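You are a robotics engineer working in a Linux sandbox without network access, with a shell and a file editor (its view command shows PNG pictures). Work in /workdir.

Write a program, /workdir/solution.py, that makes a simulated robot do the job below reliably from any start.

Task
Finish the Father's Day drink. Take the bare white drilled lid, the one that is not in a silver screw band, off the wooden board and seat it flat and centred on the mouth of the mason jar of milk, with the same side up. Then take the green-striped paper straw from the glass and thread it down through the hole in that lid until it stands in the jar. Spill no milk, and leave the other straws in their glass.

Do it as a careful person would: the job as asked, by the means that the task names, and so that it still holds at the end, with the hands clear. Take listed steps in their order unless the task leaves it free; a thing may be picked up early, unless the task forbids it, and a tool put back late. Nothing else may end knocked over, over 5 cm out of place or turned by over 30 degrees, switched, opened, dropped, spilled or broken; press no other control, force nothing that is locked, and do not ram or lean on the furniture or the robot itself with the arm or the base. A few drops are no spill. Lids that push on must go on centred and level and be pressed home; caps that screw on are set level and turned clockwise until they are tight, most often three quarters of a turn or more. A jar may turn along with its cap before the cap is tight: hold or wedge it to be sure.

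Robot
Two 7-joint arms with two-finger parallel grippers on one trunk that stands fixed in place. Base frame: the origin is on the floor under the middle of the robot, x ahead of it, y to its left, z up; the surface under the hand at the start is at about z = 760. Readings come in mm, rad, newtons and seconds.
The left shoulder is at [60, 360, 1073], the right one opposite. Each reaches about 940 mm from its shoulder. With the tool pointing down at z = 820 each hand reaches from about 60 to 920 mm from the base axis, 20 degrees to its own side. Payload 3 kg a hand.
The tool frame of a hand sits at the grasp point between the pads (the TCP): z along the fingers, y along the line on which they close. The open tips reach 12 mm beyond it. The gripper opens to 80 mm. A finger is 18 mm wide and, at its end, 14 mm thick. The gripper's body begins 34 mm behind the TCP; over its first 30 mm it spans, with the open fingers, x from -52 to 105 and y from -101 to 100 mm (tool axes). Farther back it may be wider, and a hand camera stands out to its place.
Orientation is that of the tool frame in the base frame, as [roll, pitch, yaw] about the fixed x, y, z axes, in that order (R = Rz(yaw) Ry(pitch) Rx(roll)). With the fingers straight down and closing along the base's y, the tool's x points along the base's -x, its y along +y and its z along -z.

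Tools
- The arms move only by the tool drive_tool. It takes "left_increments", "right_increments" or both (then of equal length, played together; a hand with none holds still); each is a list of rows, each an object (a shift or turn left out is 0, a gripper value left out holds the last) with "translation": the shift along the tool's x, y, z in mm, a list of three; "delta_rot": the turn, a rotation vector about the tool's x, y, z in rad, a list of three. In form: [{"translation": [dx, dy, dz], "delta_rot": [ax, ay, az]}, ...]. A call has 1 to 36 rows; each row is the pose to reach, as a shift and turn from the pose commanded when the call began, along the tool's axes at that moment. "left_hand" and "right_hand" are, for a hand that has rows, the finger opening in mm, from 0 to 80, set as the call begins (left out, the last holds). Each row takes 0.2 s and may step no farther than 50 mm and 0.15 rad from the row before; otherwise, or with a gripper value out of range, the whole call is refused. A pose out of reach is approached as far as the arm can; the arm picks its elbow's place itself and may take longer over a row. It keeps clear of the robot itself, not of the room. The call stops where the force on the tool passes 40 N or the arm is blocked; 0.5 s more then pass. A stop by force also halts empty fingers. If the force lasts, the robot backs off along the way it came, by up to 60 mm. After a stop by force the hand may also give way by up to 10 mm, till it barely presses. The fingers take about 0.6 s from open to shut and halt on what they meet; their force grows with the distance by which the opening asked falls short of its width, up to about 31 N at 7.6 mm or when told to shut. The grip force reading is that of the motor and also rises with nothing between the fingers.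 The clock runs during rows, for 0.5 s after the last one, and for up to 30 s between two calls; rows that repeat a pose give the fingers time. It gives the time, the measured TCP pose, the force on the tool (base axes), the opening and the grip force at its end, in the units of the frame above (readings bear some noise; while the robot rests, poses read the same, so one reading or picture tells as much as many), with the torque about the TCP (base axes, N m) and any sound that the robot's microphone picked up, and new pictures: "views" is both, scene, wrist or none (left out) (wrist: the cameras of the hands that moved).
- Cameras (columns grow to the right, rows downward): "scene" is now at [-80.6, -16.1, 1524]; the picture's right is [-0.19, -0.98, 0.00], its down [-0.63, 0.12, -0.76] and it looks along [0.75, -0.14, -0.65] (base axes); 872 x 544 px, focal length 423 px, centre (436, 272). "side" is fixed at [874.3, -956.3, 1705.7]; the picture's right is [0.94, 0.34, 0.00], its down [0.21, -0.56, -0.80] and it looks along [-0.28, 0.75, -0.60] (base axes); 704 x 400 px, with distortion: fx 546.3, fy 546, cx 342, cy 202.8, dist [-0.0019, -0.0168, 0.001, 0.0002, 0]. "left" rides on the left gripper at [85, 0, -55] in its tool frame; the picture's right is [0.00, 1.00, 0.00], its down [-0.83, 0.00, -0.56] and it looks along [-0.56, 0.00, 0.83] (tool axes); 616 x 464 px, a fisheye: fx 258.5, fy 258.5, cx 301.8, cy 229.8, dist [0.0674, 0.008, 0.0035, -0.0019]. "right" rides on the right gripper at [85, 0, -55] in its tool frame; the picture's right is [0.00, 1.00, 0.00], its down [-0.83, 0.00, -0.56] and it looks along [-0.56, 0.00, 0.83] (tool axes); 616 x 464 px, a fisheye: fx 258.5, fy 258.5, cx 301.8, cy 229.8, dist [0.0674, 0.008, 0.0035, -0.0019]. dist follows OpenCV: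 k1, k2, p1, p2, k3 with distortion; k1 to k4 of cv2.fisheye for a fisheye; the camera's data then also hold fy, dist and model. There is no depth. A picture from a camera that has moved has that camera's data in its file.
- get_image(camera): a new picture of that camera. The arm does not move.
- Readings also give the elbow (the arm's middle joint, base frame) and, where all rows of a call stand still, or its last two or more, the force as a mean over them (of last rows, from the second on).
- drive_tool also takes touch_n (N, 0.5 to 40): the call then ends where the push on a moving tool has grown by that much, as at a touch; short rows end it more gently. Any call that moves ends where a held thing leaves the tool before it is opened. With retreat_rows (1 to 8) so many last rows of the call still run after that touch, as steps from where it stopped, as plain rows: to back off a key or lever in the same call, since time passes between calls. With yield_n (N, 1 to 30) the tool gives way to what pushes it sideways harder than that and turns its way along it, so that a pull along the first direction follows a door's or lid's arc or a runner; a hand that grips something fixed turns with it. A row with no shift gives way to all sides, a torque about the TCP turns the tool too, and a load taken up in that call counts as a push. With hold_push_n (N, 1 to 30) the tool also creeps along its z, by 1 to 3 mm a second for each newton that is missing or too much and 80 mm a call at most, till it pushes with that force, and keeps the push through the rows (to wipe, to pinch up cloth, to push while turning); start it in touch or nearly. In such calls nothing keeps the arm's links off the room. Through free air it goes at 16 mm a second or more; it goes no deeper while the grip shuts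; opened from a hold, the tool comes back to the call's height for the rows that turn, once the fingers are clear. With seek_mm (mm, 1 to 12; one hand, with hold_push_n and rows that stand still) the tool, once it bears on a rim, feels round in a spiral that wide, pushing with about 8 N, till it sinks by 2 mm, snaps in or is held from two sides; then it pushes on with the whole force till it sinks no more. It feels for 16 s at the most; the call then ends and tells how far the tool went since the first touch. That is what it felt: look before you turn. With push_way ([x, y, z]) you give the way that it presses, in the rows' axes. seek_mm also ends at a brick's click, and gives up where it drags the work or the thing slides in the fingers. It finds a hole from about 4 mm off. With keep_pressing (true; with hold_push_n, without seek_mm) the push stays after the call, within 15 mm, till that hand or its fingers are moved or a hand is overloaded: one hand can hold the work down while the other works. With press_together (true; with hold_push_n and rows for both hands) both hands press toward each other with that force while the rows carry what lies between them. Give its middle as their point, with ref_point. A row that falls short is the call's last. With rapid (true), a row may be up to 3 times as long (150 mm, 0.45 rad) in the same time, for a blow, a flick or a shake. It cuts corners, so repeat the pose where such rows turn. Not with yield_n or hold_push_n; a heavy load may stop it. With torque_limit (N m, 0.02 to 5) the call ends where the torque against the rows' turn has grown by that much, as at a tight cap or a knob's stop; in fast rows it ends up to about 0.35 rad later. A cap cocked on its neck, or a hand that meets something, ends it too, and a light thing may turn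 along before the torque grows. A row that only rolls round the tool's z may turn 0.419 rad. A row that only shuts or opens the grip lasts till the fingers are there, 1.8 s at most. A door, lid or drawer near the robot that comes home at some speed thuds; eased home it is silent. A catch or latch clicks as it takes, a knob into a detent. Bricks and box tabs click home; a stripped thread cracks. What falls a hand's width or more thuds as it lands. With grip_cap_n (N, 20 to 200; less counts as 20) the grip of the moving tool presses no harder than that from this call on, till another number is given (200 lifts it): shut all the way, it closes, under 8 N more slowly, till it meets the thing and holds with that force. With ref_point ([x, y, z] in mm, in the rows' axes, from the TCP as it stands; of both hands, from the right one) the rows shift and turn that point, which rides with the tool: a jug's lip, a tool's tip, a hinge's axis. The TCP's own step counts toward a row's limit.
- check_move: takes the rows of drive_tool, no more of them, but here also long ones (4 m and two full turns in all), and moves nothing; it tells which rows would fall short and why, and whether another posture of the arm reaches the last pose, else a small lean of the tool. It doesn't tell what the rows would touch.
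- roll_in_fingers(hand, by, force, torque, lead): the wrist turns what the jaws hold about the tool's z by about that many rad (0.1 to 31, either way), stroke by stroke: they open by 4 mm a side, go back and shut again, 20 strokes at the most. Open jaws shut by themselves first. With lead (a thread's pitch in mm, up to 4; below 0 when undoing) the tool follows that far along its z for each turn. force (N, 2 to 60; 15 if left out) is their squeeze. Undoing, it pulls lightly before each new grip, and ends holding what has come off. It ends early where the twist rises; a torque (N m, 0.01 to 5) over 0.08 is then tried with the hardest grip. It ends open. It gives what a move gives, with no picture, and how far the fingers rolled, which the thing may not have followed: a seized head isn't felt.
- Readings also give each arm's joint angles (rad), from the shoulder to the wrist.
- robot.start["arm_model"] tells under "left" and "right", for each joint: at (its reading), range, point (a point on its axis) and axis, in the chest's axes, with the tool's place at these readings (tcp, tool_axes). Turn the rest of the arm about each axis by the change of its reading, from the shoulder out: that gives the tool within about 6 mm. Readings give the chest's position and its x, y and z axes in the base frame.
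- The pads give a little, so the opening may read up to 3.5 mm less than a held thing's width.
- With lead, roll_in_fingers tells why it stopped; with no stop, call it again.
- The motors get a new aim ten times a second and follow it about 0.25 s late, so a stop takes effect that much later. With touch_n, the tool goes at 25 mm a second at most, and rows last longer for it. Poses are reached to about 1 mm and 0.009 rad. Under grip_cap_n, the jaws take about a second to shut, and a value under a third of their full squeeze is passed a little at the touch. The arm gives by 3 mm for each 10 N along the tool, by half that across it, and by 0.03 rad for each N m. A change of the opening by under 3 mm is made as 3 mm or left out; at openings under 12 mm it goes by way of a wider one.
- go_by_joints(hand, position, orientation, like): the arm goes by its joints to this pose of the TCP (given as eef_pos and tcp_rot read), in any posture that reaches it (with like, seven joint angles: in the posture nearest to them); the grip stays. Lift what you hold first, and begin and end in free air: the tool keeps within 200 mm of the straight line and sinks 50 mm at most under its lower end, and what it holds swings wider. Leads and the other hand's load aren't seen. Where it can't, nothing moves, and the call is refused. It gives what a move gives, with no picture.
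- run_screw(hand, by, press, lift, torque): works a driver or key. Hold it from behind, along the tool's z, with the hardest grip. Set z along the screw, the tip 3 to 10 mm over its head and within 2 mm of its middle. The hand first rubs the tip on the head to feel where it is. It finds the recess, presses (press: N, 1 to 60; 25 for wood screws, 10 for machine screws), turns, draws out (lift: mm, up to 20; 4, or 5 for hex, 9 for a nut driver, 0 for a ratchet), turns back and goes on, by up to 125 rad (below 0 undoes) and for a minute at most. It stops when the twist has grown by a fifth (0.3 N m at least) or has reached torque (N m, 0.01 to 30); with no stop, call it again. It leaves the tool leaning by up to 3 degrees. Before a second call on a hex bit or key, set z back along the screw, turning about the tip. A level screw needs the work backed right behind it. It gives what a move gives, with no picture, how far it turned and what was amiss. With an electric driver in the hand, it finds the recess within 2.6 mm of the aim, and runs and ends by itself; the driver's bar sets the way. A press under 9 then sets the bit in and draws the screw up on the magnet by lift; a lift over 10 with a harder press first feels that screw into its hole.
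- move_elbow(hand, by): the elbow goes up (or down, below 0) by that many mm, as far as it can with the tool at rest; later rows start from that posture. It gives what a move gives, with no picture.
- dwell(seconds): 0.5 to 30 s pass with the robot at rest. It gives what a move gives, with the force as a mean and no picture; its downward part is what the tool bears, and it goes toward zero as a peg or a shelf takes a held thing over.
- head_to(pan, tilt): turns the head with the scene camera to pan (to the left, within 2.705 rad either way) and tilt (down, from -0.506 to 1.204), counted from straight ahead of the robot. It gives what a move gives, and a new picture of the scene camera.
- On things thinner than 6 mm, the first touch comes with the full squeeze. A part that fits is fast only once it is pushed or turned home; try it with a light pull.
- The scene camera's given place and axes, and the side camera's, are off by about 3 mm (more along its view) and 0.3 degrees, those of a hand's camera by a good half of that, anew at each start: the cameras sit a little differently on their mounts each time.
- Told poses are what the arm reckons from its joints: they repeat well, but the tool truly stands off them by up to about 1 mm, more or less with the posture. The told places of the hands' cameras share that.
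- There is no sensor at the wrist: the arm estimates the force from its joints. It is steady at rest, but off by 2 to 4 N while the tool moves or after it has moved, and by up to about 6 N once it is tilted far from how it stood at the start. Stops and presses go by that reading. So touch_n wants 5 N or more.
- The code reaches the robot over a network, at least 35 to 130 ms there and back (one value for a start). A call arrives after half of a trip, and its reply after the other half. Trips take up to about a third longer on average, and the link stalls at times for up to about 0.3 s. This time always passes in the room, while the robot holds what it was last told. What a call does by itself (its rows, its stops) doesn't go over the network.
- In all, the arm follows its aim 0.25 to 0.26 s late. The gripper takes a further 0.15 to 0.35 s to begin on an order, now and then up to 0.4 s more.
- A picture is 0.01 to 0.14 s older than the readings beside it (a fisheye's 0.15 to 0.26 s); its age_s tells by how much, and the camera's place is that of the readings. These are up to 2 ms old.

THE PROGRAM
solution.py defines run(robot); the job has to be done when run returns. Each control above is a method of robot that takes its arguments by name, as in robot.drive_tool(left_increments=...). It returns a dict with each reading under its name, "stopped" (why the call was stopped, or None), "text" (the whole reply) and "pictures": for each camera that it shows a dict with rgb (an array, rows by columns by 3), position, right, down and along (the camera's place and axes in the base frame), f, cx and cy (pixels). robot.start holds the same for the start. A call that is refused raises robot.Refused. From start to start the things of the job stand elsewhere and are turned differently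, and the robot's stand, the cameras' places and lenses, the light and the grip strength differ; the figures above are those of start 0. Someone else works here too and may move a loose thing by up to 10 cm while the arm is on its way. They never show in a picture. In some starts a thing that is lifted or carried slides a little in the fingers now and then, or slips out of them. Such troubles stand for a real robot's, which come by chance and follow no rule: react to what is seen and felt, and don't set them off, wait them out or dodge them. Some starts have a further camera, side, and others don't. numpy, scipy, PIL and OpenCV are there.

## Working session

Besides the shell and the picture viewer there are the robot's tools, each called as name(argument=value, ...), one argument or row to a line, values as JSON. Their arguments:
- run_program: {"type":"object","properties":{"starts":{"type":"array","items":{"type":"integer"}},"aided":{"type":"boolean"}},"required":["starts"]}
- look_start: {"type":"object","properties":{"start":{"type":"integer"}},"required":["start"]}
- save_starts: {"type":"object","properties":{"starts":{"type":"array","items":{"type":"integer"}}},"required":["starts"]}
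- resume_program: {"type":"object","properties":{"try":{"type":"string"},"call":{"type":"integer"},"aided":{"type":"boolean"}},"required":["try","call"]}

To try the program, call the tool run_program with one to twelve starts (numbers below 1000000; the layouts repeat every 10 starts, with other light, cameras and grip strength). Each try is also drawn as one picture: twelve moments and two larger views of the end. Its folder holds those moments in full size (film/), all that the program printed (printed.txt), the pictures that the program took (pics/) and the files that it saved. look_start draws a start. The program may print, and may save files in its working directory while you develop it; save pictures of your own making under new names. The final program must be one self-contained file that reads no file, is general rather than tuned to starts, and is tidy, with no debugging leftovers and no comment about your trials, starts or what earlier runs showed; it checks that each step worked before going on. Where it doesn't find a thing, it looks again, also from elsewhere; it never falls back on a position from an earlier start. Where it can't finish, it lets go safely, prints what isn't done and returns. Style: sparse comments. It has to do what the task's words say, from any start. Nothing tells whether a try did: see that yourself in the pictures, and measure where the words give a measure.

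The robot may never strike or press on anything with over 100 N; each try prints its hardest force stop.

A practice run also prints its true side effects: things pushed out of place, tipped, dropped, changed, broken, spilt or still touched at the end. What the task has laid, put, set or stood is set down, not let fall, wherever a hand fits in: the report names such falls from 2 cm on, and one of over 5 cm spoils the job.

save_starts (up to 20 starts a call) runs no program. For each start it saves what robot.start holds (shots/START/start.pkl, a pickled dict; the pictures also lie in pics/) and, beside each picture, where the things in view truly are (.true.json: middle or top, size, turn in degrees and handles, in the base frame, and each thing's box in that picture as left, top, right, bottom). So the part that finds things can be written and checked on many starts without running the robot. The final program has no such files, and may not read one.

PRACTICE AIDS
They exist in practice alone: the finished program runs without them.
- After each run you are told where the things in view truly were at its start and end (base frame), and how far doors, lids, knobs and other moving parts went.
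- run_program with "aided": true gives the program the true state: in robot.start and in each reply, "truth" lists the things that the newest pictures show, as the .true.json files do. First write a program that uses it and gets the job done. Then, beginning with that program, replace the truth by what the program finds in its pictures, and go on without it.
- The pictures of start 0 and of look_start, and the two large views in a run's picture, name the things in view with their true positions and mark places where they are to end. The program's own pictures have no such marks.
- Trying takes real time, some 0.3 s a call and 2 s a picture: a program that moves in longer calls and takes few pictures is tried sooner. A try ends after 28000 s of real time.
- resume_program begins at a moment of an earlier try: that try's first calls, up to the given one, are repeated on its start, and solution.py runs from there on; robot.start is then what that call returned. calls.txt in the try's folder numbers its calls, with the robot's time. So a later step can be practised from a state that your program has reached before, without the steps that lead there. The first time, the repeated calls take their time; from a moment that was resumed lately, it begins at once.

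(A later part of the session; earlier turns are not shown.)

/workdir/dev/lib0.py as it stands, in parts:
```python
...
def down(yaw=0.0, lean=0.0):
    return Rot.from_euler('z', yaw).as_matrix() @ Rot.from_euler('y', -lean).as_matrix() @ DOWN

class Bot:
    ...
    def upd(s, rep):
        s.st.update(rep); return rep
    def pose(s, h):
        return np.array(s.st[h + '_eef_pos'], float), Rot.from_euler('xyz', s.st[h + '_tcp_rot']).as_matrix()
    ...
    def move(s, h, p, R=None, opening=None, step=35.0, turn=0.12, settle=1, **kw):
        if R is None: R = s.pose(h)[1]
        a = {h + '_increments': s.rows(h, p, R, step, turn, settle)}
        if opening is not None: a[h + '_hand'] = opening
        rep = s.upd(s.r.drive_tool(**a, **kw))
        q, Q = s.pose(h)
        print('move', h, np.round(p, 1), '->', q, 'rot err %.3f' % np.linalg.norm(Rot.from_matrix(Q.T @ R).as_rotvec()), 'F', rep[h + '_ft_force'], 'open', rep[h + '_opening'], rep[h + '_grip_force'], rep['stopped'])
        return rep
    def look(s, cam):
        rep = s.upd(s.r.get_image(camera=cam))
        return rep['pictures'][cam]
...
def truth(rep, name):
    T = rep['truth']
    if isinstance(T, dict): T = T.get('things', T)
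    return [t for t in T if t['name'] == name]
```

run_program(
  starts=[0,2,4,5],
  aided=true,
)

```text
start 0: the program ran to its end; ended at 19 s after 10 calls; force stops 0; side effects: straw is still touched; picture: runs/007_start0/film.png
truly, at the start (base frame, mm): drilled jar lid middle [550.0, 170.0, 795.0], turned -90.0 degrees; mason jar middle [461.0, -98.0, 821.0], turned -115.0 degrees; paper straw middle [852.0, -226.0, 858.0], turned -156.0 degrees; bottle cap middle [510.0, -430.0, 977.0], turned -105.0 degrees; original almond milk bottle middle [510.0, -430.0, 871.0], turned -105.0 degrees; screw band middle [653.0, 83.0, 801.0], turned -15.0 degrees; pine backing board middle [591.0, 240.0, 776.0], turned -90.0 degrees; pilot-holed jar lid middle [653.0, 83.0, 796.0], turned -15.0 degrees; clippers handle middle [663.0, -200.0, 765.0], turned to 20.0 degrees (shut 0.0, open 20.0)
truly, at the end (base frame, mm): drilled jar lid middle [550.0, 170.0, 795.0], turned -90.0 degrees; mason jar middle [461.0, -98.0, 821.0], turned -115.0 degrees; paper straw middle [796.0, -250.0, 987.0], turned -154.0 degrees; paper straw middle [853.0, -193.0, 859.0], turned 110.0 degrees; paper straw middle [887.0, -227.0, 859.0], turned -70.0 degrees; paper straw middle [888.0, -194.0, 858.0], turned 24.0 degrees; straw glass middle [870.0, -210.0, 813.0], turned -90.0 degrees; wire clippers middle [699.0, -211.0, 765.0], turned 70.0 degrees; bottle cap middle [510.0, -430.0, 977.0], turned -105.0 degrees; clippers handle middle [663.0, -200.0, 765.0], turned to 20.0 degrees (shut 0.0, open 20.0); centre punch middle [666.0, -348.0, 765.0], turned -15.0 degrees; original almond milk bottle middle [510.0, -430.0, 871.0], turned -105.0 degrees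; kitchen scale middle [750.0, -515.0, 769.0], turned -90.0 degrees; drill speed switch middle [815.0, 31.0, 794.0], slid to 0.0 (shut 0.0, open 9.0); spare battery pack middle [970.0, -522.0, 813.0], turned -90.0 degrees; battery charger middle [970.0, -495.0, 783.0], turned -90.0 degrees
truly, parts that move: clippers handle turns from 0 (shut) to 20 (open) degrees: 20 at the start, 20 to 20 on the way, 20 at the end; drill speed switch slides from 0 (shut) to 9 (open) mm: 0 at the start, 0 to 0 on the way, 0 at the end
move right [ 767.7 -263.5 1056.1] -> [ 767.2 -263.7 1055.8] rot err 0.002 F [-1.5, -2.1, -2.9] open 20.3 0.1 None
move right [ 804.4 -247.2  969.9] -> [ 804.  -247.2  969.4] rot err 0.002 F [-0.9, -0.3, -0.9] open 20.3 0.1 None
move right [ 819.4 -240.5  934.6] -> [ 820.4 -240.   935.3] rot err 0.002 F [-4.1, -0.8, 1.0] open 14.3 0.0 None
(6.0, 3.5, None) ([853.0, -225.0, 858.0], -154.0, 25, [6.0, 6.0, 197.0])
move right [ 763.8 -265.2 1065.1] -> [ 763.2 -265.2 1064.8] rot err 0.002 F [-1.8, 1.4, 1.1] open 6.0 3.5 None
([796.0, -250.0, 988.0], -154.0, 26, [6.0, 6.0, 197.0])
(4.4, 18.3, None)
{'name': 'paper straw', 'centre': [796.0, -250.0, 987.0], 'size': [6.0, 6.0, 197.0], 'yaw': -154.0, 'tilt': 26, 'foot_top_z': [897.0, 1077.0]}
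4.4 18.1 ([796.0, -250.0, 987.0], -154.0, 26, [6.0, 6.0, 197.0])

start 2: the program ran to its end; ended at 13 s after 6 calls; force stops 0; side effects: straw broken; picture: runs/007_start2/film.png
truly, at the start (base frame, mm): drilled jar lid middle [550.0, 220.0, 795.0], turned -90.0 degrees; mason jar middle [466.0, -124.0, 821.0], turned 103.0 degrees; paper straw middle [852.0, -176.0, 858.0], turned -156.0 degrees; bottle cap middle [510.0, -380.0, 977.0], turned -105.0 degrees; original almond milk bottle middle [510.0, -380.0, 871.0], turned -105.0 degrees; screw band middle [653.0, 133.0, 801.0], turned -15.0 degrees; pilot-holed jar lid middle [653.0, 133.0, 796.0], turned -15.0 degrees; drill chuck middle [753.0, 144.0, 796.0], turned to -0.0 degrees (shut 0.0, open 360.0); pine backing board middle [591.0, 290.0, 776.0], turned -90.0 degrees; drill speed switch middle [815.0, 81.0, 794.0], slid to 0.0 (shut 0.0, open 9.0); drill trigger middle [842.0, 156.0, 795.0], slid to -0.0 (shut 0.0, open 7.0); centre punch middle [666.0, -298.0, 765.0], turned -15.0 degrees; cordless drill middle [868.0, 155.0, 794.0], turned 153.0 degrees; clippers handle middle [663.0, -150.0, 765.0], turned to 20.0 degrees (shut 0.0, open 20.0); wire clippers middle [699.0, -161.0, 765.0], turned 70.0 degrees; battery pack middle [916.0, 238.0, 794.0], turned 153.0 degrees
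truly, at the end (base frame, mm): drilled jar lid middle [550.0, 220.0, 795.0], turned -90.0 degrees; mason jar middle [466.0, -124.0, 821.0], turned 103.0 degrees; paper straw middle [853.0, -175.0, 857.0], turned -139.0 degrees; paper straw middle [855.0, -142.0, 858.0], turned 110.0 degrees; paper straw middle [886.0, -177.0, 859.0], turned -70.0 degrees; paper straw middle [888.0, -144.0, 858.0], turned 24.0 degrees; straw glass middle [870.0, -160.0, 813.0], turned -90.0 degrees; wire clippers middle [699.0, -161.0, 765.0], turned 70.0 degrees; clippers handle middle [663.0, -150.0, 765.0], turned to 20.0 degrees (shut 0.0, open 20.0); centre punch middle [666.0, -298.0, 765.0], turned -15.0 degrees; screw band middle [653.0, 133.0, 801.0], turned -15.0 degrees; drill speed switch middle [815.0, 81.0, 794.0], slid to 0.0 (shut 0.0, open 9.0); pilot-holed jar lid middle [653.0, 133.0, 796.0], turned -15.0 degrees; kitchen scale middle [750.0, -465.0, 769.0], turned -90.0 degrees; drill chuck middle [753.0, 144.0, 796.0], turned to -0.0 degrees (shut 0.0, open 360.0); spare battery pack middle [970.0, -472.0, 813.0], turned -90.0 degrees
truly, parts that move: drill chuck turns from 0 (shut) to 360 (open) degrees: -0 at the start, -0 to -0 on the way, -0 at the end; drill speed switch slides from 0 (shut) to 9 (open) mm: 0 at the start, 0 to 0 on the way, 0 at the end; drill trigger slides from 0 (shut) to 7 (open) mm: -0 at the start, -0 to -0 on the way, -0 at the end; clippers handle turns from 0 (shut) to 20 (open) degrees: 20 at the start, 20 to 20 on the way, 20 at the end
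move right [ 767.7 -213.5 1056.1] -> [ 767.7 -213.2 1055.3] rot err 0.004 F [1.9, -0.2, -1.4] open 20.4 0.0 None
move right [ 804.4 -197.2  969.9] -> [ 803.9 -197.3  970.6] rot err 0.006 F [0.8, -0.8, -1.4] open 20.4 0.1 None
move right [ 819.4 -190.5  934.6] -> [ 819.9 -190.5  934.2] rot err 0.005 F [2.4, -1.2, -1.3] open 14.1 0.2 None
t: 10.6
left_eef_pos: [622.2, 149.9, 1111.6]
left_tcp_rot: [3.141, -0.002, -3.14]
left_ft_force: [0.6, -0.3, 1.6]
left_mean force: [0.62, -0.29, 1.63]
left_moment: [0.2, 0.1, 0.18]
left_opening: 79.9
left_grip_force: 0.1
left_joint angles: [0.241, 0.134, 0.122, 1.794, -0.016, 1.216, 0.37]
left_elbow: [177.0, 320.9, 1375.0]
right_eef_pos: [819.3, -190.9, 935.8]
right_tcp_rot: [-3.093, 0.436, -2.609]
right_ft_force: [3.0, 0.8, -1.4]
right_mean force: [2.96, 0.75, -1.17]
right_moment: [-0.06, 0.15, 0.06]
right_opening: 11.5
right_grip_force: 0.1
right_joint angles: [0.101, 0.684, 0.131, 1.578, 0.033, 0.457, -0.361]
right_elbow: [320.9, -322.0, 1266.0]
chest position: [0.1, -0.2, 1073.0]
chest axes: [[1.0, 0.0, 0.0], [0.0, 1.0, 0.0], [0.0, 0.0, 1.0]]
head pan, tilt: [0.124, 0.901]
fingers rolled: -0.105
strokes: 1
([853.0, -175.0, 857.0], -139.0, 27, [6.0, 6.0, 197.0])
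move right [ 810.1 -194.6  956.3] -> [ 810.1 -194.   955.6] rot err 0.002 F [1.4, -0.7, -3.2] open 11.5 0.1 None
([853.0, -175.0, 857.0], -139.0, 27, [6.0, 6.0, 197.0])

start 4: the program ran to its end; ended at 163 s after 106 calls; force stops 0; side effects: none; picture: runs/007_start4/film.png
truly, at the start (base frame, mm): drilled jar lid middle [550.0, 220.0, 795.0], turned -90.0 degrees; mason jar middle [525.0, -175.0, 821.0], turned -49.0 degrees; paper straw middle [852.0, -176.0, 858.0], turned -156.0 degrees; bottle cap middle [510.0, -380.0, 977.0], turned -105.0 degrees; original almond milk bottle middle [510.0, -380.0, 871.0], turned -105.0 degrees; screw band middle [653.0, 133.0, 801.0], turned -15.0 degrees; pilot-holed jar lid middle [653.0, 133.0, 796.0], turned -15.0 degrees; pine backing board middle [591.0, 290.0, 776.0], turned -90.0 degrees; drill chuck middle [753.0, 144.0, 796.0], turned to -0.0 degrees (shut 0.0, open 360.0)
truly, at the end (base frame, mm): drilled jar lid middle [550.0, 219.0, 795.0], turned -90.0 degrees; mason jar middle [525.0, -175.0, 821.0], turned -49.0 degrees; paper straw middle [852.0, -176.0, 858.0], turned -156.0 degrees; pine backing board middle [591.0, 290.0, 776.0], turned -90.0 degrees; screw band middle [653.0, 133.0, 801.0], turned -15.0 degrees; pilot-holed jar lid middle [653.0, 133.0, 796.0], turned -15.0 degrees; bottle cap middle [510.0, -380.0, 977.0], turned -105.0 degrees; drill chuck middle [753.0, 144.0, 796.0], turned to -0.1 degrees (shut 0.0, open 360.0); drill trigger middle [842.0, 155.0, 795.0], slid to -0.0 (shut 0.0, open 7.0); drill speed switch middle [815.0, 81.0, 794.0], slid to 0.0 (shut 0.0, open 9.0); drill direction switch middle [849.0, 131.0, 798.0], slid to 4.0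 (shut -4.0, open 4.0); original almond milk bottle middle [510.0, -380.0, 871.0], turned -105.0 degrees; cordless drill middle [868.0, 155.0, 794.0], turned 153.0 degrees; battery pack middle [917.0, 238.0, 794.0], turned 153.0 degrees; chalk marker middle [532.0, 581.0, 768.0], turned -86.0 degrees; marker cap middle [582.0, 585.0, 768.0], turned -86.0 degrees
truly, parts that move: drill chuck turns from 0 (shut) to 360 (open) degrees: -0 at the start, -0.1 to -0 on the way, -0.1 at the end; drill trigger slides from 0 (shut) to 7 (open) mm: -0 at the start, -0 to -0 on the way, -0 at the end; drill speed switch slides from 0 (shut) to 9 (open) mm: 0 at the start, 0 to 0 on the way, 0 at the end; drill direction switch slides from -4 (shut) to 4 (open) mm: 4 at the start, 4 to 4 on the way, 4 at the end
move left [550. 220. 855.] -> [549.7 220.3 854.4] rot err 0.004 F [-0.9, 2.7, -2.4] open 80.0 0.0 None
move left [550. 220. 811.] -> [550.2 220.  811.5] rot err 0.005 F [0.7, 2.5, -2.2] open 80.0 0.0 None
move left [550. 220. 800.] -> [550. 220. 807.] rot err 0.004 F [0.8, 1.3, -0.3] open 80.0 0.1 stopped in row 8 (left hand): the force on the tool changed by as much as was asked; the commanded pose now lies on the row's line, as far along as the tool got
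move left [550.  220.  807.7] -> [550.  219.6 807.1] rot err 0.009 F [1.3, 1.3, -0.7] open 80.0 0.1 None
67.6 [(67.9, 0.1), (67.9, 0.0), (67.9, 0.0), (67.9, 0.2), (67.9, 0.0), (67.9, 0.1), (67.9, 0.1), (67.9, 0.1), (67.9, 0.1), (67.9, 0.0)] ([550.0, 220.0, 795.0], -90.0, 0, [68.0, 68.0, 4.0])
67.3 [(67.5, 1.3), (67.5, 1.0), (67.5, 0.1), (67.5, 0.0), (67.5, 0.1), (67.5, 0.1), (67.5, 0.0), (67.5, 0.1), (67.5, 0.1), (67.5, 0.0)] ([550.0, 219.0, 795.0], -90.0, 0, [68.0, 68.0, 4.0])
67.1 [(67.5, 0.1), (67.5, 0.0), (67.5, 0.0), (67.5, 0.0), (67.5, 0.1), (67.5, 0.0), (67.5, 0.0), (67.5, 0.0), (67.5, 0.1), (67.5, 0.2)] ([550.0, 219.0, 795.0], -90.0, 0, [68.0, 68.0, 4.0])
66.9 [(67.5, 2.9), (66.3, 31.9), (67.5, 2.8), (66.3, 31.6), (67.5, 3.5), (66.3, 31.0), (67.5, 3.2), (66.3, 31.0), (67.5, 3.7), (66.3, 31.9)] ([550.0, 219.0, 795.0], -90.0, 0, [68.0, 68.0, 4.0])
66.7 [(66.3, 32.1), (66.3, 32.4), (66.3, 31.7), (66.3, 32.5), (66.3, 32.2), (66.3, 32.2), (66.3, 32.1), (66.3, 32.1), (66.3, 31.7), (66.3, 32.6)] ([550.0, 219.0, 795.0], -90.0, 0, [68.0, 68.0, 4.0])
move left [550. 220. 955.] -> [549.8 219.9 955.3] rot err 0.002 F [-1.6, 0.2, -1.3] open 80.0 0.0 None

start 5: the program ran to its end; ended at 28 s after 12 calls; force stops 0; side effects: straw is still touched; picture: runs/007_start5/film.png
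truly, at the start (base frame, mm): drilled jar lid middle [600.0, 170.0, 795.0], turned -90.0 degrees; mason jar middle [512.0, -81.0, 821.0], turned 7.0 degrees; paper straw middle [902.0, -226.0, 858.0], turned -156.0 degrees; bottle cap middle [560.0, -430.0, 977.0], turned -105.0 degrees; original almond milk bottle middle [560.0, -430.0, 871.0], turned -105.0 degrees; screw band middle [703.0, 83.0, 801.0], turned -15.0 degrees; pilot-holed jar lid middle [703.0, 83.0, 796.0], turned -15.0 degrees; pine backing board middle [641.0, 240.0, 776.0], turned -90.0 degrees; drill chuck middle [803.0, 94.0, 796.0], turned to -0.0 degrees (shut 0.0, open 360.0); clippers handle middle [713.0, -200.0, 765.0], turned to 20.0 degrees (shut 0.0, open 20.0)
truly, at the end (base frame, mm): drilled jar lid middle [600.0, 170.0, 795.0], turned -90.0 degrees; mason jar middle [512.0, -81.0, 821.0], turned 7.0 degrees; paper straw middle [602.0, -199.0, 1064.0], turned -160.0 degrees; bottle cap middle [560.0, -430.0, 977.0], turned -105.0 degrees; original almond milk bottle middle [560.0, -430.0, 871.0], turned -105.0 degrees; screw band middle [703.0, 83.0, 801.0], turned -15.0 degrees; pilot-holed jar lid middle [703.0, 83.0, 796.0], turned -15.0 degrees; clippers handle middle [713.0, -200.0, 765.0], turned to 20.0 degrees (shut 0.0, open 20.0); pine backing board middle [641.0, 240.0, 776.0], turned -90.0 degrees; wire clippers middle [749.0, -212.0, 765.0], turned 70.0 degrees; paper straw middle [904.0, -193.0, 859.0], turned 110.0 degrees; drill chuck middle [803.0, 94.0, 796.0], turned to -0.0 degrees (shut 0.0, open 360.0); centre punch middle [716.0, -348.0, 765.0], turned -15.0 degrees; paper straw middle [936.0, -227.0, 859.0], turned -70.0 degrees; paper straw middle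 [938.0, -194.0, 858.0], turned 24.0 degrees
truly, parts that move: drill chuck turns from 0 (shut) to 360 (open) degrees: -0 at the start, -0 to -0 on the way, -0 at the end; clippers handle turns from 0 (shut) to 20 (open) degrees: 20 at the start, 20 to 20 on the way, 20 at the end; drill speed switch slides from 0 (shut) to 9 (open) mm: 0 at the start, 0 to 0 on the way, 0 at the end
move right [ 817.7 -263.5 1056.1] -> [ 817.6 -262.8 1055.7] rot err 0.002 F [-0.5, -0.7, -0.6] open 20.3 0.1 None
move right [ 854.4 -247.2  969.9] -> [ 854.7 -247.3  970.9] rot err 0.002 F [-0.5, -0.8, -0.3] open 20.3 0.1 None
move right [ 869.4 -240.5  934.6] -> [ 869.3 -240.6  934.4] rot err 0.002 F [-1.1, -1.4, -0.3] open 14.2 0.1 None
(6.7, 0.1, None) ([903.0, -226.0, 858.0], -153.0, 26, [6.0, 6.0, 197.0])
(5.9, 1.1, None) ([903.0, -225.0, 857.0], -153.0, 27, [6.0, 6.0, 197.0])
move right [ 813.8 -265.2 1065.1] -> [ 813.2 -263.8 1064.8] rot err 0.003 F [0.2, 0.4, -2.2] open 5.9 1.6 None
([848.0, -249.0, 988.0], -153.0, 27, [6.0, 6.0, 197.0])
move right [ 600 -200 1150] -> [ 599.6 -198.7 1149.8] rot err 0.005 F [-0.2, -0.6, -1.2] open 5.9 2.1 None
([602.0, -199.0, 1064.0], -160.0, 2, [6.0, 6.0, 197.0])
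5.9 1.2 ([602.0, -199.0, 1064.0], -160.0, 2, [6.0, 6.0, 197.0])
```

```bash
cd /workdir; cat > dev/e6.py <<'EOF'
def tr(b, n):
    t = truth(b.st, n)[0]; return t['centre'], t['yaw'], t['tilt'], t['foot_top_z']
def grip(b, h, op, n=1, **kw):
    rep = b.upd(b.r.drive_tool(**{h + '_increments': [{}] * n, h + '_hand': op}, **kw))
    return rep[h + '_opening'], rep[h + '_grip_force'], rep['stopped']
def run(robot):
    b = Bot(robot)
    key = round(b.st['left_eef_pos'][0])
    L = 'drilled jar lid'
    lid = np.array(truth(b.st, L)[0]['centre']); jar = np.array(truth(b.st, 'mason jar')[0]['centre'])
    straw = np.array(truth(b.st, 'paper straw')[0]['centre'])
    ax = np.array([np.sin(.436) * np.cos(np.radians(-156)), np.sin(.436) * np.sin(np.radians(-156)), np.cos(.436)])
    top = straw + 98.5 * ax
    b.move('right', [450, -480, 1150], down())
    R = down(-0.5)
    b.move('left', lid + [0, 0, 60], R)
    b.move('left', lid + [0, 0, 16], R)
    b.move('left', lid + [0, 0, 5], R, step=1.0, touch_n=5)
    z0 = b.pose('left')[0][2]
    b.move('left', [lid[0], lid[1], z0 + 0.4], R)
    print(grip(b, 'left', 65, 4), tr(b, L))
    zg = b.pose('left')[0][2]
    b.move('left', [lid[0], lid[1], 950], R, step=20); print(tr(b, L))
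    b.move('left', [jar[0], jar[1], 950], R, step=20); print(tr(b, L))
    if b.st['left_opening'] < 60: return
    off = {494: 0, 622: 2, 483: 4}.get(key, 0)
    jar[0] += off
    zt = zg + 882 - 793
    b.move('left', [jar[0], jar[1], zt + 8], R, step=20); print(tr(b, L)); b.look('left')
    for dz in (2, 1, 0, -1, -2, -3, -4):
        b.move('left', [jar[0], jar[1], zt + dz], R, step=1, settle=2); print(dz, tr(b, L), tr(b, 'mason jar'))
        if b.st['left_ft_force'][2] > 6: break
    b.look('left')
    print(grip(b, 'left', 80, 3), tr(b, L))
    b.move('left', [jar[0], jar[1], 930], R, step=20); print(tr(b, L)); b.look('left')
    b.move('left', [450, 300, 1100], down())
    R = down(np.radians(24), 0.436)
    b.move('right', top + 120 * ax, R, opening=20)
    b.move('right', top + 25 * ax, R)
    b.move('right', top - 14 * ax, R, step=10, opening=14)
    for op, wide in ((5.7, 14), (5.5, 14), (5.5, 20)):
        out = []
        for k in range(12):
            out.append(grip(b, 'right', op, 3)[:2])
            grip(b, 'right', wide + 0.1 * k)
        print(op, wide, out, tr(b, 'paper straw'))
    b.move('right', top + 130 * ax, R, step=20)
EOF
cat dev/lib0.py dev/e6.py > solution.py
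```

```text
(no output)
```

run_program(
  starts=[0,2,4],
  aided=true,
)

```text
start 0: the program ran to its end; ended at 142 s after 98 calls; force stops 0; side effects: straw broken; picture: runs/008_start0/film.png
truly, at the start (base frame, mm): drilled jar lid middle [550.0, 170.0, 795.0], turned -90.0 degrees; mason jar middle [461.0, -98.0, 821.0], turned -115.0 degrees; paper straw middle [852.0, -226.0, 858.0], turned -156.0 degrees; bottle cap middle [510.0, -430.0, 977.0], turned -105.0 degrees; original almond milk bottle middle [510.0, -430.0, 871.0], turned -105.0 degrees; screw band middle [653.0, 83.0, 801.0], turned -15.0 degrees; pine backing board middle [591.0, 240.0, 776.0], turned -90.0 degrees; pilot-holed jar lid middle [653.0, 83.0, 796.0], turned -15.0 degrees; clippers handle middle [663.0, -200.0, 765.0], turned to 20.0 degrees (shut 0.0, open 20.0)
truly, at the end (base frame, mm): drilled jar lid middle [461.0, -97.0, 882.0], turned -95.0 degrees; mason jar middle [461.0, -98.0, 821.0], turned -115.0 degrees; paper straw middle [853.0, -224.0, 857.0], turned -138.0 degrees; paper straw middle [857.0, -192.0, 858.0], turned 111.0 degrees; paper straw middle [886.0, -227.0, 858.0], turned -70.0 degrees; paper straw middle [888.0, -194.0, 858.0], turned 24.0 degrees; straw glass middle [870.0, -210.0, 813.0], turned -90.0 degrees; wire clippers middle [699.0, -211.0, 765.0], turned 70.0 degrees; bottle cap middle [510.0, -430.0, 977.0], turned -105.0 degrees; clippers handle middle [663.0, -200.0, 765.0], turned to 20.0 degrees (shut 0.0, open 20.0); centre punch middle [666.0, -348.0, 765.0], turned -15.0 degrees; wood shaving middle [532.0, 138.0, 794.0], turned -170.0 degrees; pine backing board middle [591.0, 240.0, 776.0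], turned -90.0 degrees; original almond milk bottle middle [510.0, -430.0, 871.0], turned -105.0 degrees; kitchen scale middle [750.0, -515.0, 769.0], turned -90.0 degrees; drill speed switch middle [815.0, 31.0, 794.0], slid to 0.0 (shut 0.0, open 9.0)
truly, parts that move: clippers handle turns from 0 (shut) to 20 (open) degrees: 20 at the start, 20 to 20 on the way, 20 at the end; kitchen scale tare button slides from 0 (shut) to 2 (open) mm: -0 at the start, -0 to -0 on the way, -0 at the end; drill chuck turns from 0 (shut) to 360 (open) degrees: -0 at the start, -0 to -0 on the way, -0 at the end; drill trigger slides from 0 (shut) to 7 (open) mm: -0 at the start, -0 to -0 on the way, -0 at the end; drill speed switch slides from 0 (shut) to 9 (open) mm: 0 at the start, 0 to 0 on the way, 0 at the end
7.0]) ([461.0, -98.0, 821.0], -115.0, 0, [760.0, 882.0])
move left [461.  -98.  895.5] -> [460.5 -97.8 894.8] rot err 0.006 F [-0.6, -1.5, 1.9] open 66.3 17.4 None
0 ([461.0, -98.0, 883.0], -95.0, 1, [880.0, 885.0]) ([461.0, -98.0, 821.0], -115.0, 0, [760.0, 882.0])
move left [461.  -98.  894.5] -> [461.6 -97.9 894.4] rot err 0.006 F [-0.8, -0.3, 2.1] open 66.3 16.8 None
-1 ([462.0, -98.0, 883.0], -95.0, 0, [881.0, 885.0]) ([461.0, -98.0, 821.0], -115.0, 0, [760.0, 882.0])
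move left [461.  -98.  893.5] -> [460.4 -98.7 893.5] rot err 0.008 F [1.4, 0.2, 1.8] open 66.3 17.0 None
-2 ([461.0, -98.0, 882.0], -95.0, 0, [880.0, 884.0]) ([461.0, -98.0, 821.0], -114.0, 0, [760.0, 882.0])
move left [461.  -98.  892.5] -> [461.3 -97.8 893.5] rot err 0.007 F [0.5, -1.8, 4.1] open 66.3 16.4 None
-3 ([462.0, -98.0, 882.0], -96.0, 0, [880.0, 884.0]) ([461.0, -98.0, 821.0], -115.0, 0, [760.0, 882.0])
move left [461.  -98.  891.5] -> [460.8 -97.9 893.1] rot err 0.007 F [-0.2, -1.3, 5.5] open 66.3 16.4 None
-4 ([461.0, -98.0, 882.0], -95.0, 0, [880.0, 884.0]) ([461.0, -98.0, 821.0], -115.0, 0, [760.0, 882.0])
(80.1, 0.1, None) ([461.0, -97.0, 882.0], -95.0, 0, [880.0, 884.0])
move left [461. -98. 930.] -> [460.7 -98.2 928. ] rot err 0.008 F [1.7, 0.1, 2.4] open 80.1 0.1 None
([461.0, -97.0, 882.0], -95.0, 0, [880.0, 884.0])
move left [ 450  300 1100] -> [ 448.1  300.  1100.1] rot err 0.006 F [0.0, -0.8, 0.7] open 80.1 0.1 None
move right [ 767.7 -263.5 1056.1] -> [ 767.2 -264.4 1056.2] rot err 0.001 F [-3.5, 0.3, 0.3] open 19.8 0.0 None
move right [ 804.4 -247.2  969.9] -> [ 805.2 -246.6  969.6] rot err 0.001 F [-1.1, 0.7, -0.7] open 19.8 0.0 None
move right [ 819.4 -240.5  934.6] -> [ 818.8 -239.9  934.8] rot err 0.001 F [-1.2, 0.0, -0.7] open 13.8 0.0 None
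5.7 14 [(6.0, 0.7), (6.0, 0.3), (6.0, 0.6), (6.0, 0.6), (6.0, 0.1), (6.2, 0.1), (6.5, 0.0), (6.0, 3.4), (6.0, 0.5), (6.0, 0.1), (6.0, 0.1), (6.0, 0.1)] ([852.0, -224.0, 857.0], -153.0, 27, [768.0, 946.0])
5.5 14 [(4.4, 24.6), (4.7, 0.0), (5.2, 0.1), (4.7, 0.4), (5.2, 0.0), (6.5, 0.0), (4.9, 0.0), (6.0, 0.0), (6.0, 0.1), (5.7, 0.2), (5.7, 0.0), (5.2, 0.1)] ([853.0, -224.0, 857.0], -138.0, 27, [768.0, 946.0])
5.5 20 [(6.5, 0.3), (4.9, 0.0), (5.7, 0.1), (5.5, 0.1), (4.9, 0.1), (5.7, 0.1), (5.5, 0.0), (4.9, 0.1), (6.0, 0.2), (6.0, 0.0), (6.2, 0.1), (6.5, 0.0)] ([853.0, -224.0, 857.0], -138.0, 27, [768.0, 946.0])
move right [ 763.8 -265.2 1065.1] -> [ 763.7 -265.5 1065.7] rot err 0.002 F [-0.1, -0.2, -1.5] open 21.6 0.0 None

start 2: the program ran to its end; ended at 138 s after 98 calls; force stops 0; side effects: none; picture: runs/008_start2/film.png
truly, at the start (base frame, mm): drilled jar lid middle [550.0, 220.0, 795.0], turned -90.0 degrees; mason jar middle [466.0, -124.0, 821.0], turned 103.0 degrees; paper straw middle [852.0, -176.0, 858.0], turned -156.0 degrees; bottle cap middle [510.0, -380.0, 977.0], turned -105.0 degrees; original almond milk bottle middle [510.0, -380.0, 871.0], turned -105.0 degrees; screw band middle [653.0, 133.0, 801.0], turned -15.0 degrees; pilot-holed jar lid middle [653.0, 133.0, 796.0], turned -15.0 degrees; drill chuck middle [753.0, 144.0, 796.0], turned to -0.0 degrees (shut 0.0, open 360.0); pine backing board middle [591.0, 290.0, 776.0], turned -90.0 degrees; drill speed switch middle [815.0, 81.0, 794.0], slid to 0.0 (shut 0.0, open 9.0); drill trigger middle [842.0, 156.0, 795.0], slid to -0.0 (shut 0.0, open 7.0); centre punch middle [666.0, -298.0, 765.0], turned -15.0 degrees; cordless drill middle [868.0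, 155.0, 794.0], turned 153.0 degrees; clippers handle middle [663.0, -150.0, 765.0], turned to 20.0 degrees (shut 0.0, open 20.0); wire clippers middle [699.0, -161.0, 765.0], turned 70.0 degrees; battery pack middle [916.0, 238.0, 794.0], turned 153.0 degrees
truly, at the end (base frame, mm): drilled jar lid middle [468.0, -124.0, 882.0], turned -90.0 degrees; mason jar middle [466.0, -124.0, 821.0], turned 103.0 degrees; paper straw middle [855.0, -175.0, 857.0], turned -157.0 degrees; paper straw middle [883.0, -179.0, 857.0], turned -60.0 degrees; paper straw middle [870.0, -137.0, 857.0], turned 118.0 degrees; paper straw middle [891.0, -146.0, 858.0], turned 27.0 degrees; straw glass middle [872.0, -159.0, 813.0], turned -89.0 degrees; wire clippers middle [699.0, -161.0, 765.0], turned 70.0 degrees; clippers handle middle [663.0, -150.0, 765.0], turned to 20.0 degrees (shut 0.0, open 20.0); centre punch middle [666.0, -298.0, 765.0], turned -15.0 degrees; bottle cap middle [510.0, -380.0, 977.0], turned -105.0 degrees; wood shaving middle [532.0, 188.0, 794.0], turned -170.0 degrees; pine backing board middle [591.0, 290.0, 776.0], turned -90.0 degrees; original almond milk bottle middle [510.0, -380.0, 871.0], turned -105.0 degrees; kitchen scale middle [750.0, -465.0, 769.0], turned -90.0 degrees; drill speed switch middle [815.0, 81.0, 794.0], slid to 0.0 (shut 0.0, open 9.0)
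truly, parts that move: drill chuck turns from 0 (shut) to 360 (open) degrees: -0 at the start, -0 to -0 on the way, -0 at the end; drill speed switch slides from 0 (shut) to 9 (open) mm: 0 at the start, 0 to 0 on the way, 0 at the end; drill trigger slides from 0 (shut) to 7 (open) mm: -0 at the start, -0 to -0 on the way, -0 at the end; clippers handle turns from 0 (shut) to 20 (open) degrees: 20 at the start, 20 to 20 on the way, 20 at the end; kitchen scale tare button slides from 0 (shut) to 2 (open) mm: -0 at the start, -0 to -0 on the way, -0 at the end
.0, 882.0])
move left [ 468.  -124.   896.5] -> [ 468.2 -124.1  896.5] rot err 0.004 F [1.2, -0.6, 1.3] open 66.6 18.2 None
0 ([468.0, -124.0, 884.0], -90.0, 1, [882.0, 886.0]) ([466.0, -124.0, 821.0], 103.0, 0, [760.0, 882.0])
move left [ 468.  -124.   895.5] -> [ 468.1 -124.1  895.2] rot err 0.007 F [1.2, -0.1, 1.5] open 66.6 19.2 None
-1 ([468.0, -124.0, 883.0], -90.0, 0, [881.0, 885.0]) ([466.0, -124.0, 821.0], 103.0, 0, [760.0, 882.0])
move left [ 468.  -124.   894.5] -> [ 468.1 -124.5  894.7] rot err 0.008 F [-0.3, -1.0, 0.3] open 66.6 18.5 None
-2 ([468.0, -125.0, 882.0], -90.0, 0, [880.0, 884.0]) ([466.0, -124.0, 821.0], 103.0, 0, [760.0, 882.0])
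move left [ 468.  -124.   893.5] -> [ 467.7 -123.7  894.5] rot err 0.005 F [0.2, -2.1, 2.6] open 66.6 19.4 None
-3 ([468.0, -124.0, 882.0], -90.0, 0, [880.0, 884.0]) ([466.0, -124.0, 821.0], 103.0, 0, [760.0, 882.0])
move left [ 468.  -124.   892.5] -> [ 467.9 -124.   894.2] rot err 0.003 F [-0.3, -1.5, 7.6] open 66.6 19.4 None
-4 ([468.0, -124.0, 882.0], -90.0, 0, [880.0, 884.0]) ([466.0, -124.0, 821.0], 103.0, 0, [760.0, 882.0])
(79.5, 0.0, None) ([468.0, -124.0, 882.0], -90.0, 0, [880.0, 884.0])
move left [ 468. -124.  930.] -> [ 467.8 -123.7  927.2] rot err 0.009 F [0.7, 0.2, -0.2] open 79.5 0.1 None
([468.0, -124.0, 882.0], -90.0, 0, [880.0, 884.0])
move left [ 450  300 1100] -> [ 449.1  299.9 1101.5] rot err 0.007 F [1.1, -0.7, 0.7] open 79.5 0.1 None
move right [ 767.7 -213.5 1056.1] -> [ 767.1 -213.5 1056.2] rot err 0.004 F [2.0, -0.5, -1.4] open 19.6 0.1 None
move right [ 804.4 -197.2  969.9] -> [ 804.7 -197.8  969.6] rot err 0.004 F [1.0, -0.9, -1.8] open 19.6 0.1 None
move right [ 819.4 -190.5  934.6] -> [ 818.5 -191.4  957.7] rot err 0.025 F [-12.2, -4.0, 31.1] open 14.1 0.8 None
5.7 14 [(6.3, 0.7), (6.3, 0.0), (6.7, 0.0), (5.2, 0.3), (6.3, 0.0), (6.7, 0.0), (5.2, 0.1), (6.7, 0.0), (5.2, 0.0), (6.7, 0.0), (5.2, 0.1), (6.3, 0.0)] ([858.0, -172.0, 859.0], -157.0, 23, [768.0, 951.0])
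5.5 14 [(4.8, 0.2), (5.5, 0.1), (4.8, 0.0), (5.9, 0.1), (5.9, 0.2), (5.5, 0.0), (5.2, 0.1), (6.3, 0.1), (4.4, 0.1), (5.2, 0.1), (6.7, 0.1), (5.2, 0.5)] ([859.0, -171.0, 859.0], -157.0, 24, [768.0, 951.0])
5.5 20 [(5.9, 0.0), (6.3, 0.0), (4.8, 0.2), (5.2, 0.0), (4.8, 0.1), (5.5, 0.0), (4.8, 0.0), (5.5, 0.0), (5.5, 0.0), (5.2, 0.2), (5.9, 0.0), (5.9, 0.0)] ([855.0, -175.0, 857.0], -157.0, 27, [768.0, 946.0])
move right [ 763.8 -215.2 1065.1] -> [ 765.9 -211.7 1040.2] rot err 0.029 F [2.5, -0.4, -0.9] open 20.7 0.1 None

start 4: the program ran to its end; ended at 147 s after 98 calls; force stops 0; side effects: straw broken; picture: runs/008_start4/film.png
truly, at the start (base frame, mm): drilled jar lid middle [550.0, 220.0, 795.0], turned -90.0 degrees; mason jar middle [525.0, -175.0, 821.0], turned -49.0 degrees; paper straw middle [852.0, -176.0, 858.0], turned -156.0 degrees; bottle cap middle [510.0, -380.0, 977.0], turned -105.0 degrees; original almond milk bottle middle [510.0, -380.0, 871.0], turned -105.0 degrees; screw band middle [653.0, 133.0, 801.0], turned -15.0 degrees; pilot-holed jar lid middle [653.0, 133.0, 796.0], turned -15.0 degrees; pine backing board middle [591.0, 290.0, 776.0], turned -90.0 degrees; drill chuck middle [753.0, 144.0, 796.0], turned to -0.0 degrees (shut 0.0, open 360.0)
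truly, at the end (base frame, mm): drilled jar lid middle [529.0, -175.0, 882.0], turned -90.0 degrees; mason jar middle [525.0, -175.0, 821.0], turned -49.0 degrees; paper straw middle [853.0, -175.0, 857.0], turned -144.0 degrees; paper straw middle [856.0, -142.0, 858.0], turned 111.0 degrees; paper straw middle [886.0, -177.0, 859.0], turned -70.0 degrees; paper straw middle [888.0, -144.0, 858.0], turned 24.0 degrees; straw glass middle [870.0, -160.0, 813.0], turned -90.0 degrees; wire clippers middle [699.0, -161.0, 765.0], turned 70.0 degrees; bottle cap middle [510.0, -380.0, 977.0], turned -105.0 degrees; clippers handle middle [663.0, -150.0, 765.0], turned to 20.0 degrees (shut 0.0, open 20.0); centre punch middle [666.0, -298.0, 765.0], turned -15.0 degrees; pine backing board middle [591.0, 290.0, 776.0], turned -90.0 degrees; original almond milk bottle middle [510.0, -380.0, 871.0], turned -105.0 degrees; metal shaving middle [568.0, 122.0, 794.0], turned 50.0 degrees; kitchen scale middle [750.0, -465.0, 769.0], turned -90.0 degrees; screw band middle [653.0, 133.0, 801.0], turned -15.0 degrees
truly, parts that move: drill chuck turns from 0 (shut) to 360 (open) degrees: -0 at the start, -0 to -0 on the way, -0 at the end; kitchen scale tare button slides from 0 (shut) to 2 (open) mm: -0 at the start, -0 to -0 on the way, -0 at the end; drill trigger slides from 0 (shut) to 7 (open) mm: -0 at the start, -0 to -0 on the way, -0 at the end; drill speed switch slides from 0 (shut) to 9 (open) mm: 0 at the start, 0 to 0 on the way, 0 at the end; drill direction switch slides from -4 (shut) to 4 (open) mm: 4 at the start, 4 to 4 on the way, 4 at the end; clippers handle turns from 0 (shut) to 20 (open) degrees: 20 at the start, 20 to 20 on the way, 20 at the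 end
 0, [760.0, 882.0])
move left [ 529.  -175.   896.1] -> [ 528.9 -175.2  896.5] rot err 0.003 F [0.0, 0.1, -1.7] open 66.7 19.2 None
0 ([529.0, -175.0, 884.0], -90.0, 0, [882.0, 886.0]) ([525.0, -175.0, 821.0], -49.0, 0, [760.0, 882.0])
move left [ 529.  -175.   895.1] -> [ 528.7 -174.9  895.2] rot err 0.003 F [0.1, 0.4, -1.7] open 66.7 19.4 None
-1 ([529.0, -175.0, 883.0], -90.0, 0, [881.0, 885.0]) ([525.0, -175.0, 821.0], -49.0, 0, [760.0, 882.0])
move left [ 529.  -175.   894.1] -> [ 529.6 -175.   894.5] rot err 0.003 F [0.1, 0.6, 0.4] open 66.7 19.4 None
-2 ([529.0, -175.0, 882.0], -90.0, 0, [880.0, 884.0]) ([525.0, -175.0, 821.0], -49.0, 0, [760.0, 882.0])
move left [ 529.  -175.   893.1] -> [ 529.5 -174.9  894.5] rot err 0.005 F [1.5, 1.4, 2.5] open 66.7 18.8 None
-3 ([529.0, -175.0, 882.0], -90.0, 0, [880.0, 884.0]) ([525.0, -175.0, 821.0], -49.0, 0, [760.0, 882.0])
move left [ 529.  -175.   892.1] -> [ 529.3 -175.3  894.3] rot err 0.007 F [0.7, 3.1, 5.7] open 66.7 19.7 None
-4 ([529.0, -176.0, 882.0], -90.0, 0, [880.0, 884.0]) ([525.0, -175.0, 821.0], -49.0, 0, [760.0, 882.0])
(79.6, 0.1, None) ([529.0, -175.0, 882.0], -90.0, 0, [880.0, 884.0])
move left [ 529. -175.  930.] -> [ 527.7 -175.2  925.8] rot err 0.005 F [1.0, 2.3, -2.7] open 79.6 0.1 None
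([529.0, -175.0, 882.0], -90.0, 0, [880.0, 884.0])
move left [ 450  300 1100] -> [ 451.   300.  1101.2] rot err 0.010 F [-0.1, 1.3, -2.7] open 79.6 0.0 None
move right [ 767.7 -213.5 1056.1] -> [ 767.2 -213.4 1056.5] rot err 0.006 F [-0.6, 0.3, 0.1] open 20.3 0.0 None
move right [ 804.4 -197.2  969.9] -> [ 805.  -197.5  969.6] rot err 0.003 F [-0.8, 0.8, -0.9] open 20.3 0.0 None
move right [ 819.4 -190.5  934.6] -> [ 818.8 -189.9  935.3] rot err 0.003 F [-1.8, 0.3, 1.0] open 14.0 0.1 None
5.7 14 [(5.9, 0.1), (5.9, 0.1), (5.5, 0.1), (5.1, 0.1), (5.9, 0.0), (5.9, 0.1), (5.5, 0.0), (6.6, 0.1), (5.1, 0.1), (6.2, 0.0), (5.1, 0.1), (5.9, 0.2)] ([853.0, -175.0, 857.0], -144.0, 27, [768.0, 947.0])
5.5 14 [(5.5, 0.1), (5.1, 0.0), (6.2, 0.1), (4.7, 0.0), (5.5, 0.0), (5.1, 0.1), (5.9, 0.0), (5.9, 0.2), (5.9, 0.0), (5.5, 0.0), (5.1, 0.1), (6.2, 0.1)] ([853.0, -175.0, 857.0], -144.0, 27, [768.0, 947.0])
5.5 20 [(6.2, 0.1), (4.7, 0.1), (5.5, 0.2), (5.1, 0.1), (6.2, 0.0), (6.2, 0.1), (4.7, 0.1), (5.1, 0.1), (6.2, 0.0), (6.2, 0.0), (4.7, 0.0), (5.5, 0.0)] ([853.0, -175.0, 857.0], -144.0, 27, [768.0, 947.0])
move right [ 763.8 -215.2 1065.1] -> [ 764.  -215.4 1065.3] rot err 0.004 F [-0.7, 1.1, -1.5] open 21.4 0.0 None
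```

```bash
cd /workdir; cat > dev/e7.py <<'EOF'
def grip2(b, op, n=1, **kw):
    t0 = b.st['t']
    rep = b.upd(b.r.drive_tool(left_increments=[{}] * n, right_increments=[{}] * n, left_hand=op, right_hand=op, **kw))
    return rep['left_opening'], rep['right_opening'], round(rep['t'] - t0, 1)
def run(robot):
    b = Bot(robot)
    for cap in ({}, {'grip_cap_n': 20}):
        for wide, op in ((30, 20), (20, 14), (20, 12), (20, 10), (20, 8), (20, 7.4), (20, 6), (12.5, 6), (9.5, 6), (40, 6)):
            out = []
            for k in range(7):
                w = grip2(b, wide, **cap)
                out.append(grip2(b, op, 2, **cap))
            print(cap, wide, op, 'L', [o[0] for o in out], 'R', [o[1] for o in out], 't', [o[2] for o in out], w)
        grip2(b, 20, **cap); grip2(b, 8, **cap)
        print('steps', [(op, grip2(b, op, 2, **cap)) for op in (6.4, 8, 6, 7.6, 5.9, 7.5, 5.5, 7.5, 5.0)])
EOF
cat dev/lib0.py dev/e7.py > solution.py
```

```text
(no output)
```

run_program(
  starts=[0],
)

```text
start 0: the program ran to its end; ended at 403 s after 302 calls; force stops 0; side effects: none; picture: runs/009_start0/film.png
truly, at the start (base frame, mm): drilled jar lid middle [550.0, 170.0, 795.0], turned -90.0 degrees; mason jar middle [461.0, -98.0, 821.0], turned -115.0 degrees; paper straw middle [852.0, -226.0, 858.0], turned -156.0 degrees; bottle cap middle [510.0, -430.0, 977.0], turned -105.0 degrees; original almond milk bottle middle [510.0, -430.0, 871.0], turned -105.0 degrees; screw band middle [653.0, 83.0, 801.0], turned -15.0 degrees; pine backing board middle [591.0, 240.0, 776.0], turned -90.0 degrees; pilot-holed jar lid middle [653.0, 83.0, 796.0], turned -15.0 degrees; clippers handle middle [663.0, -200.0, 765.0], turned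 to 20.0 degrees (shut 0.0, open 20.0)
truly, at the end (base frame, mm): drilled jar lid middle [550.0, 170.0, 795.0], turned -90.0 degrees; mason jar middle [461.0, -98.0, 821.0], turned -115.0 degrees; paper straw middle [852.0, -226.0, 858.0], turned -156.0 degrees; bottle cap middle [510.0, -430.0, 977.0], turned -105.0 degrees; original almond milk bottle middle [510.0, -430.0, 871.0], turned -105.0 degrees; screw band middle [653.0, 83.0, 801.0], turned -15.0 degrees; pine backing board middle [591.0, 240.0, 776.0], turned -90.0 degrees; pilot-holed jar lid middle [653.0, 83.0, 796.0], turned -15.0 degrees; clippers handle middle [663.0, -200.0, 765.0], turned to 20.0 degrees (shut 0.0, open 20.0)
truly, parts that move: clippers handle turns from 0 (shut) to 20 (open) degrees: 20 at the start, 20 to 20 on the way, 20 at the end
1.6] (20.0, 19.5, 1.1)
{} 12.5 6 L [6.5, 6.8, 5.7, 5.5, 6.8, 5.7, 5.2] R [6.0, 6.0, 6.0, 6.0, 6.0, 6.0, 6.2] t [1.4, 1.3, 1.3, 1.3, 1.4, 1.4, 1.4] (12.5, 12.2, 0.9)
{} 9.5 6 L [6.2, 6.5, 5.7, 5.5, 5.7, 6.2, 5.2] R [6.5, 6.5, 5.7, 6.2, 5.2, 5.2, 6.5] t [1.7, 1.9, 1.5, 1.5, 1.4, 1.6, 1.5] (8.6, 10.1, 1.0)
{} 40 6 L [6.2, 6.5, 6.8, 5.5, 7.0, 5.7, 5.5] R [7.0, 6.0, 6.0, 6.0, 6.0, 6.0, 6.0] t [1.3, 1.4, 1.4, 1.4, 1.3, 1.3, 1.4] (39.8, 39.8, 1.6)
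steps [(6.4, (7.0, 7.8, 1.0)), (8, (7.0, 7.8, 0.9)), (6, (7.0, 7.8, 1.0)), (7.6, (7.0, 7.8, 0.9)), (5.9, (7.0, 5.7, 1.5)), (7.5, (7.0, 7.0, 1.5)), (5.5, (7.0, 7.0, 0.9)), (7.5, (7.0, 7.0, 1.0)), (5.0, (5.7, 4.2, 1.6))]
{'grip_cap_n': 20} 30 20 L [20.0, 20.0, 20.0, 20.0, 20.0, 20.0, 19.8] R [20.3, 20.3, 20.3, 20.3, 20.3, 20.0, 20.0] t [1.7, 1.6, 1.6, 1.4, 1.6, 1.3, 1.6] (29.9, 30.2, 1.0)
{'grip_cap_n': 20} 20 14 L [13.8, 13.8, 13.8, 13.8, 13.8, 13.8, 13.8] R [14.0, 14.0, 14.0, 14.0, 14.0, 14.0, 14.0] t [1.4, 1.4, 1.2, 1.3, 1.3, 1.3, 1.2] (19.8, 20.0, 1.0)
{'grip_cap_n': 20} 20 12 L [13.8, 13.8, 13.8, 13.8, 13.8, 12.5, 11.4] R [11.2, 12.0, 11.7, 10.9, 11.7, 13.8, 13.8] t [1.9, 1.4, 1.3, 1.8, 1.4, 1.4, 1.8] (20.3, 19.8, 1.2)
{'grip_cap_n': 20} 20 10 L [10.4, 10.4, 10.4, 10.4, 10.4, 10.4, 10.1] R [9.6, 9.1, 9.9, 9.9, 9.9, 9.9, 9.4] t [1.3, 1.3, 1.6, 1.6, 1.4, 1.3, 1.3] (20.3, 19.8, 1.2)
{'grip_cap_n': 20} 20 8 L [8.3, 8.6, 9.1, 8.1, 7.8, 7.5, 7.3] R [8.8, 7.5, 7.0, 7.8, 7.5, 9.1, 7.8] t [1.3, 1.5, 1.6, 1.4, 1.6, 1.5, 1.5] (19.5, 20.0, 1.2)
{'grip_cap_n': 20} 20 7.4 L [8.8, 7.5, 7.0, 8.3, 8.6, 7.3, 8.6] R [7.5, 7.3, 6.5, 6.5, 7.0, 8.1, 8.1] t [1.5, 1.3, 1.6, 1.6, 1.6, 1.4, 1.6] (20.3, 20.0, 1.3)
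{'grip_cap_n': 20} 20 6 L [7.3, 5.2, 5.2, 5.2, 6.8, 5.7, 7.0] R [6.0, 7.8, 7.5, 7.0, 6.2, 5.2, 4.9] t [2.2, 2.4, 2.3, 2.5, 2.3, 2.1, 2.6] (19.5, 20.3, 1.1)
{'grip_cap_n': 20} 12.5 6 L [6.0, 6.0, 6.2, 6.5, 5.2, 6.2, 6.5] R [6.0, 6.0, 6.0, 6.0, 6.2, 6.5, 5.2] t [1.3, 1.3, 1.2, 1.2, 1.4, 1.4, 1.4] (12.2, 12.5, 1.1)
{'grip_cap_n': 20} 9.5 6 L [6.0, 6.0, 5.7, 6.5, 5.2, 6.8, 5.2] R [6.2, 6.5, 6.5, 7.0, 6.5, 6.2, 6.5] t [2.7, 2.1, 1.6, 1.4, 1.5, 1.5, 1.5] (9.6, 10.1, 1.3)
{'grip_cap_n': 20} 40 6 L [6.8, 7.0, 5.7, 4.9, 6.0, 5.2, 6.2] R [7.0, 5.5, 6.5, 6.5, 6.2, 6.5, 6.8] t [3.4, 2.7, 3.3, 2.7, 3.2, 3.2, 3.5] (40.3, 40.3, 1.4)
steps [(6.4, (7.3, 7.5, 1.5)), (8, (7.3, 7.5, 1.0)), (6, (7.3, 7.5, 0.9)), (7.6, (7.3, 7.5, 1.0)), (5.9, (7.3, 7.5, 1.0)), (7.5, (7.3, 7.5, 0.9)), (5.5, (4.7, 5.2, 1.5)), (7.5, (7.5, 8.3, 1.4)), (5.0, (5.2, 4.7, 1.5))]
```

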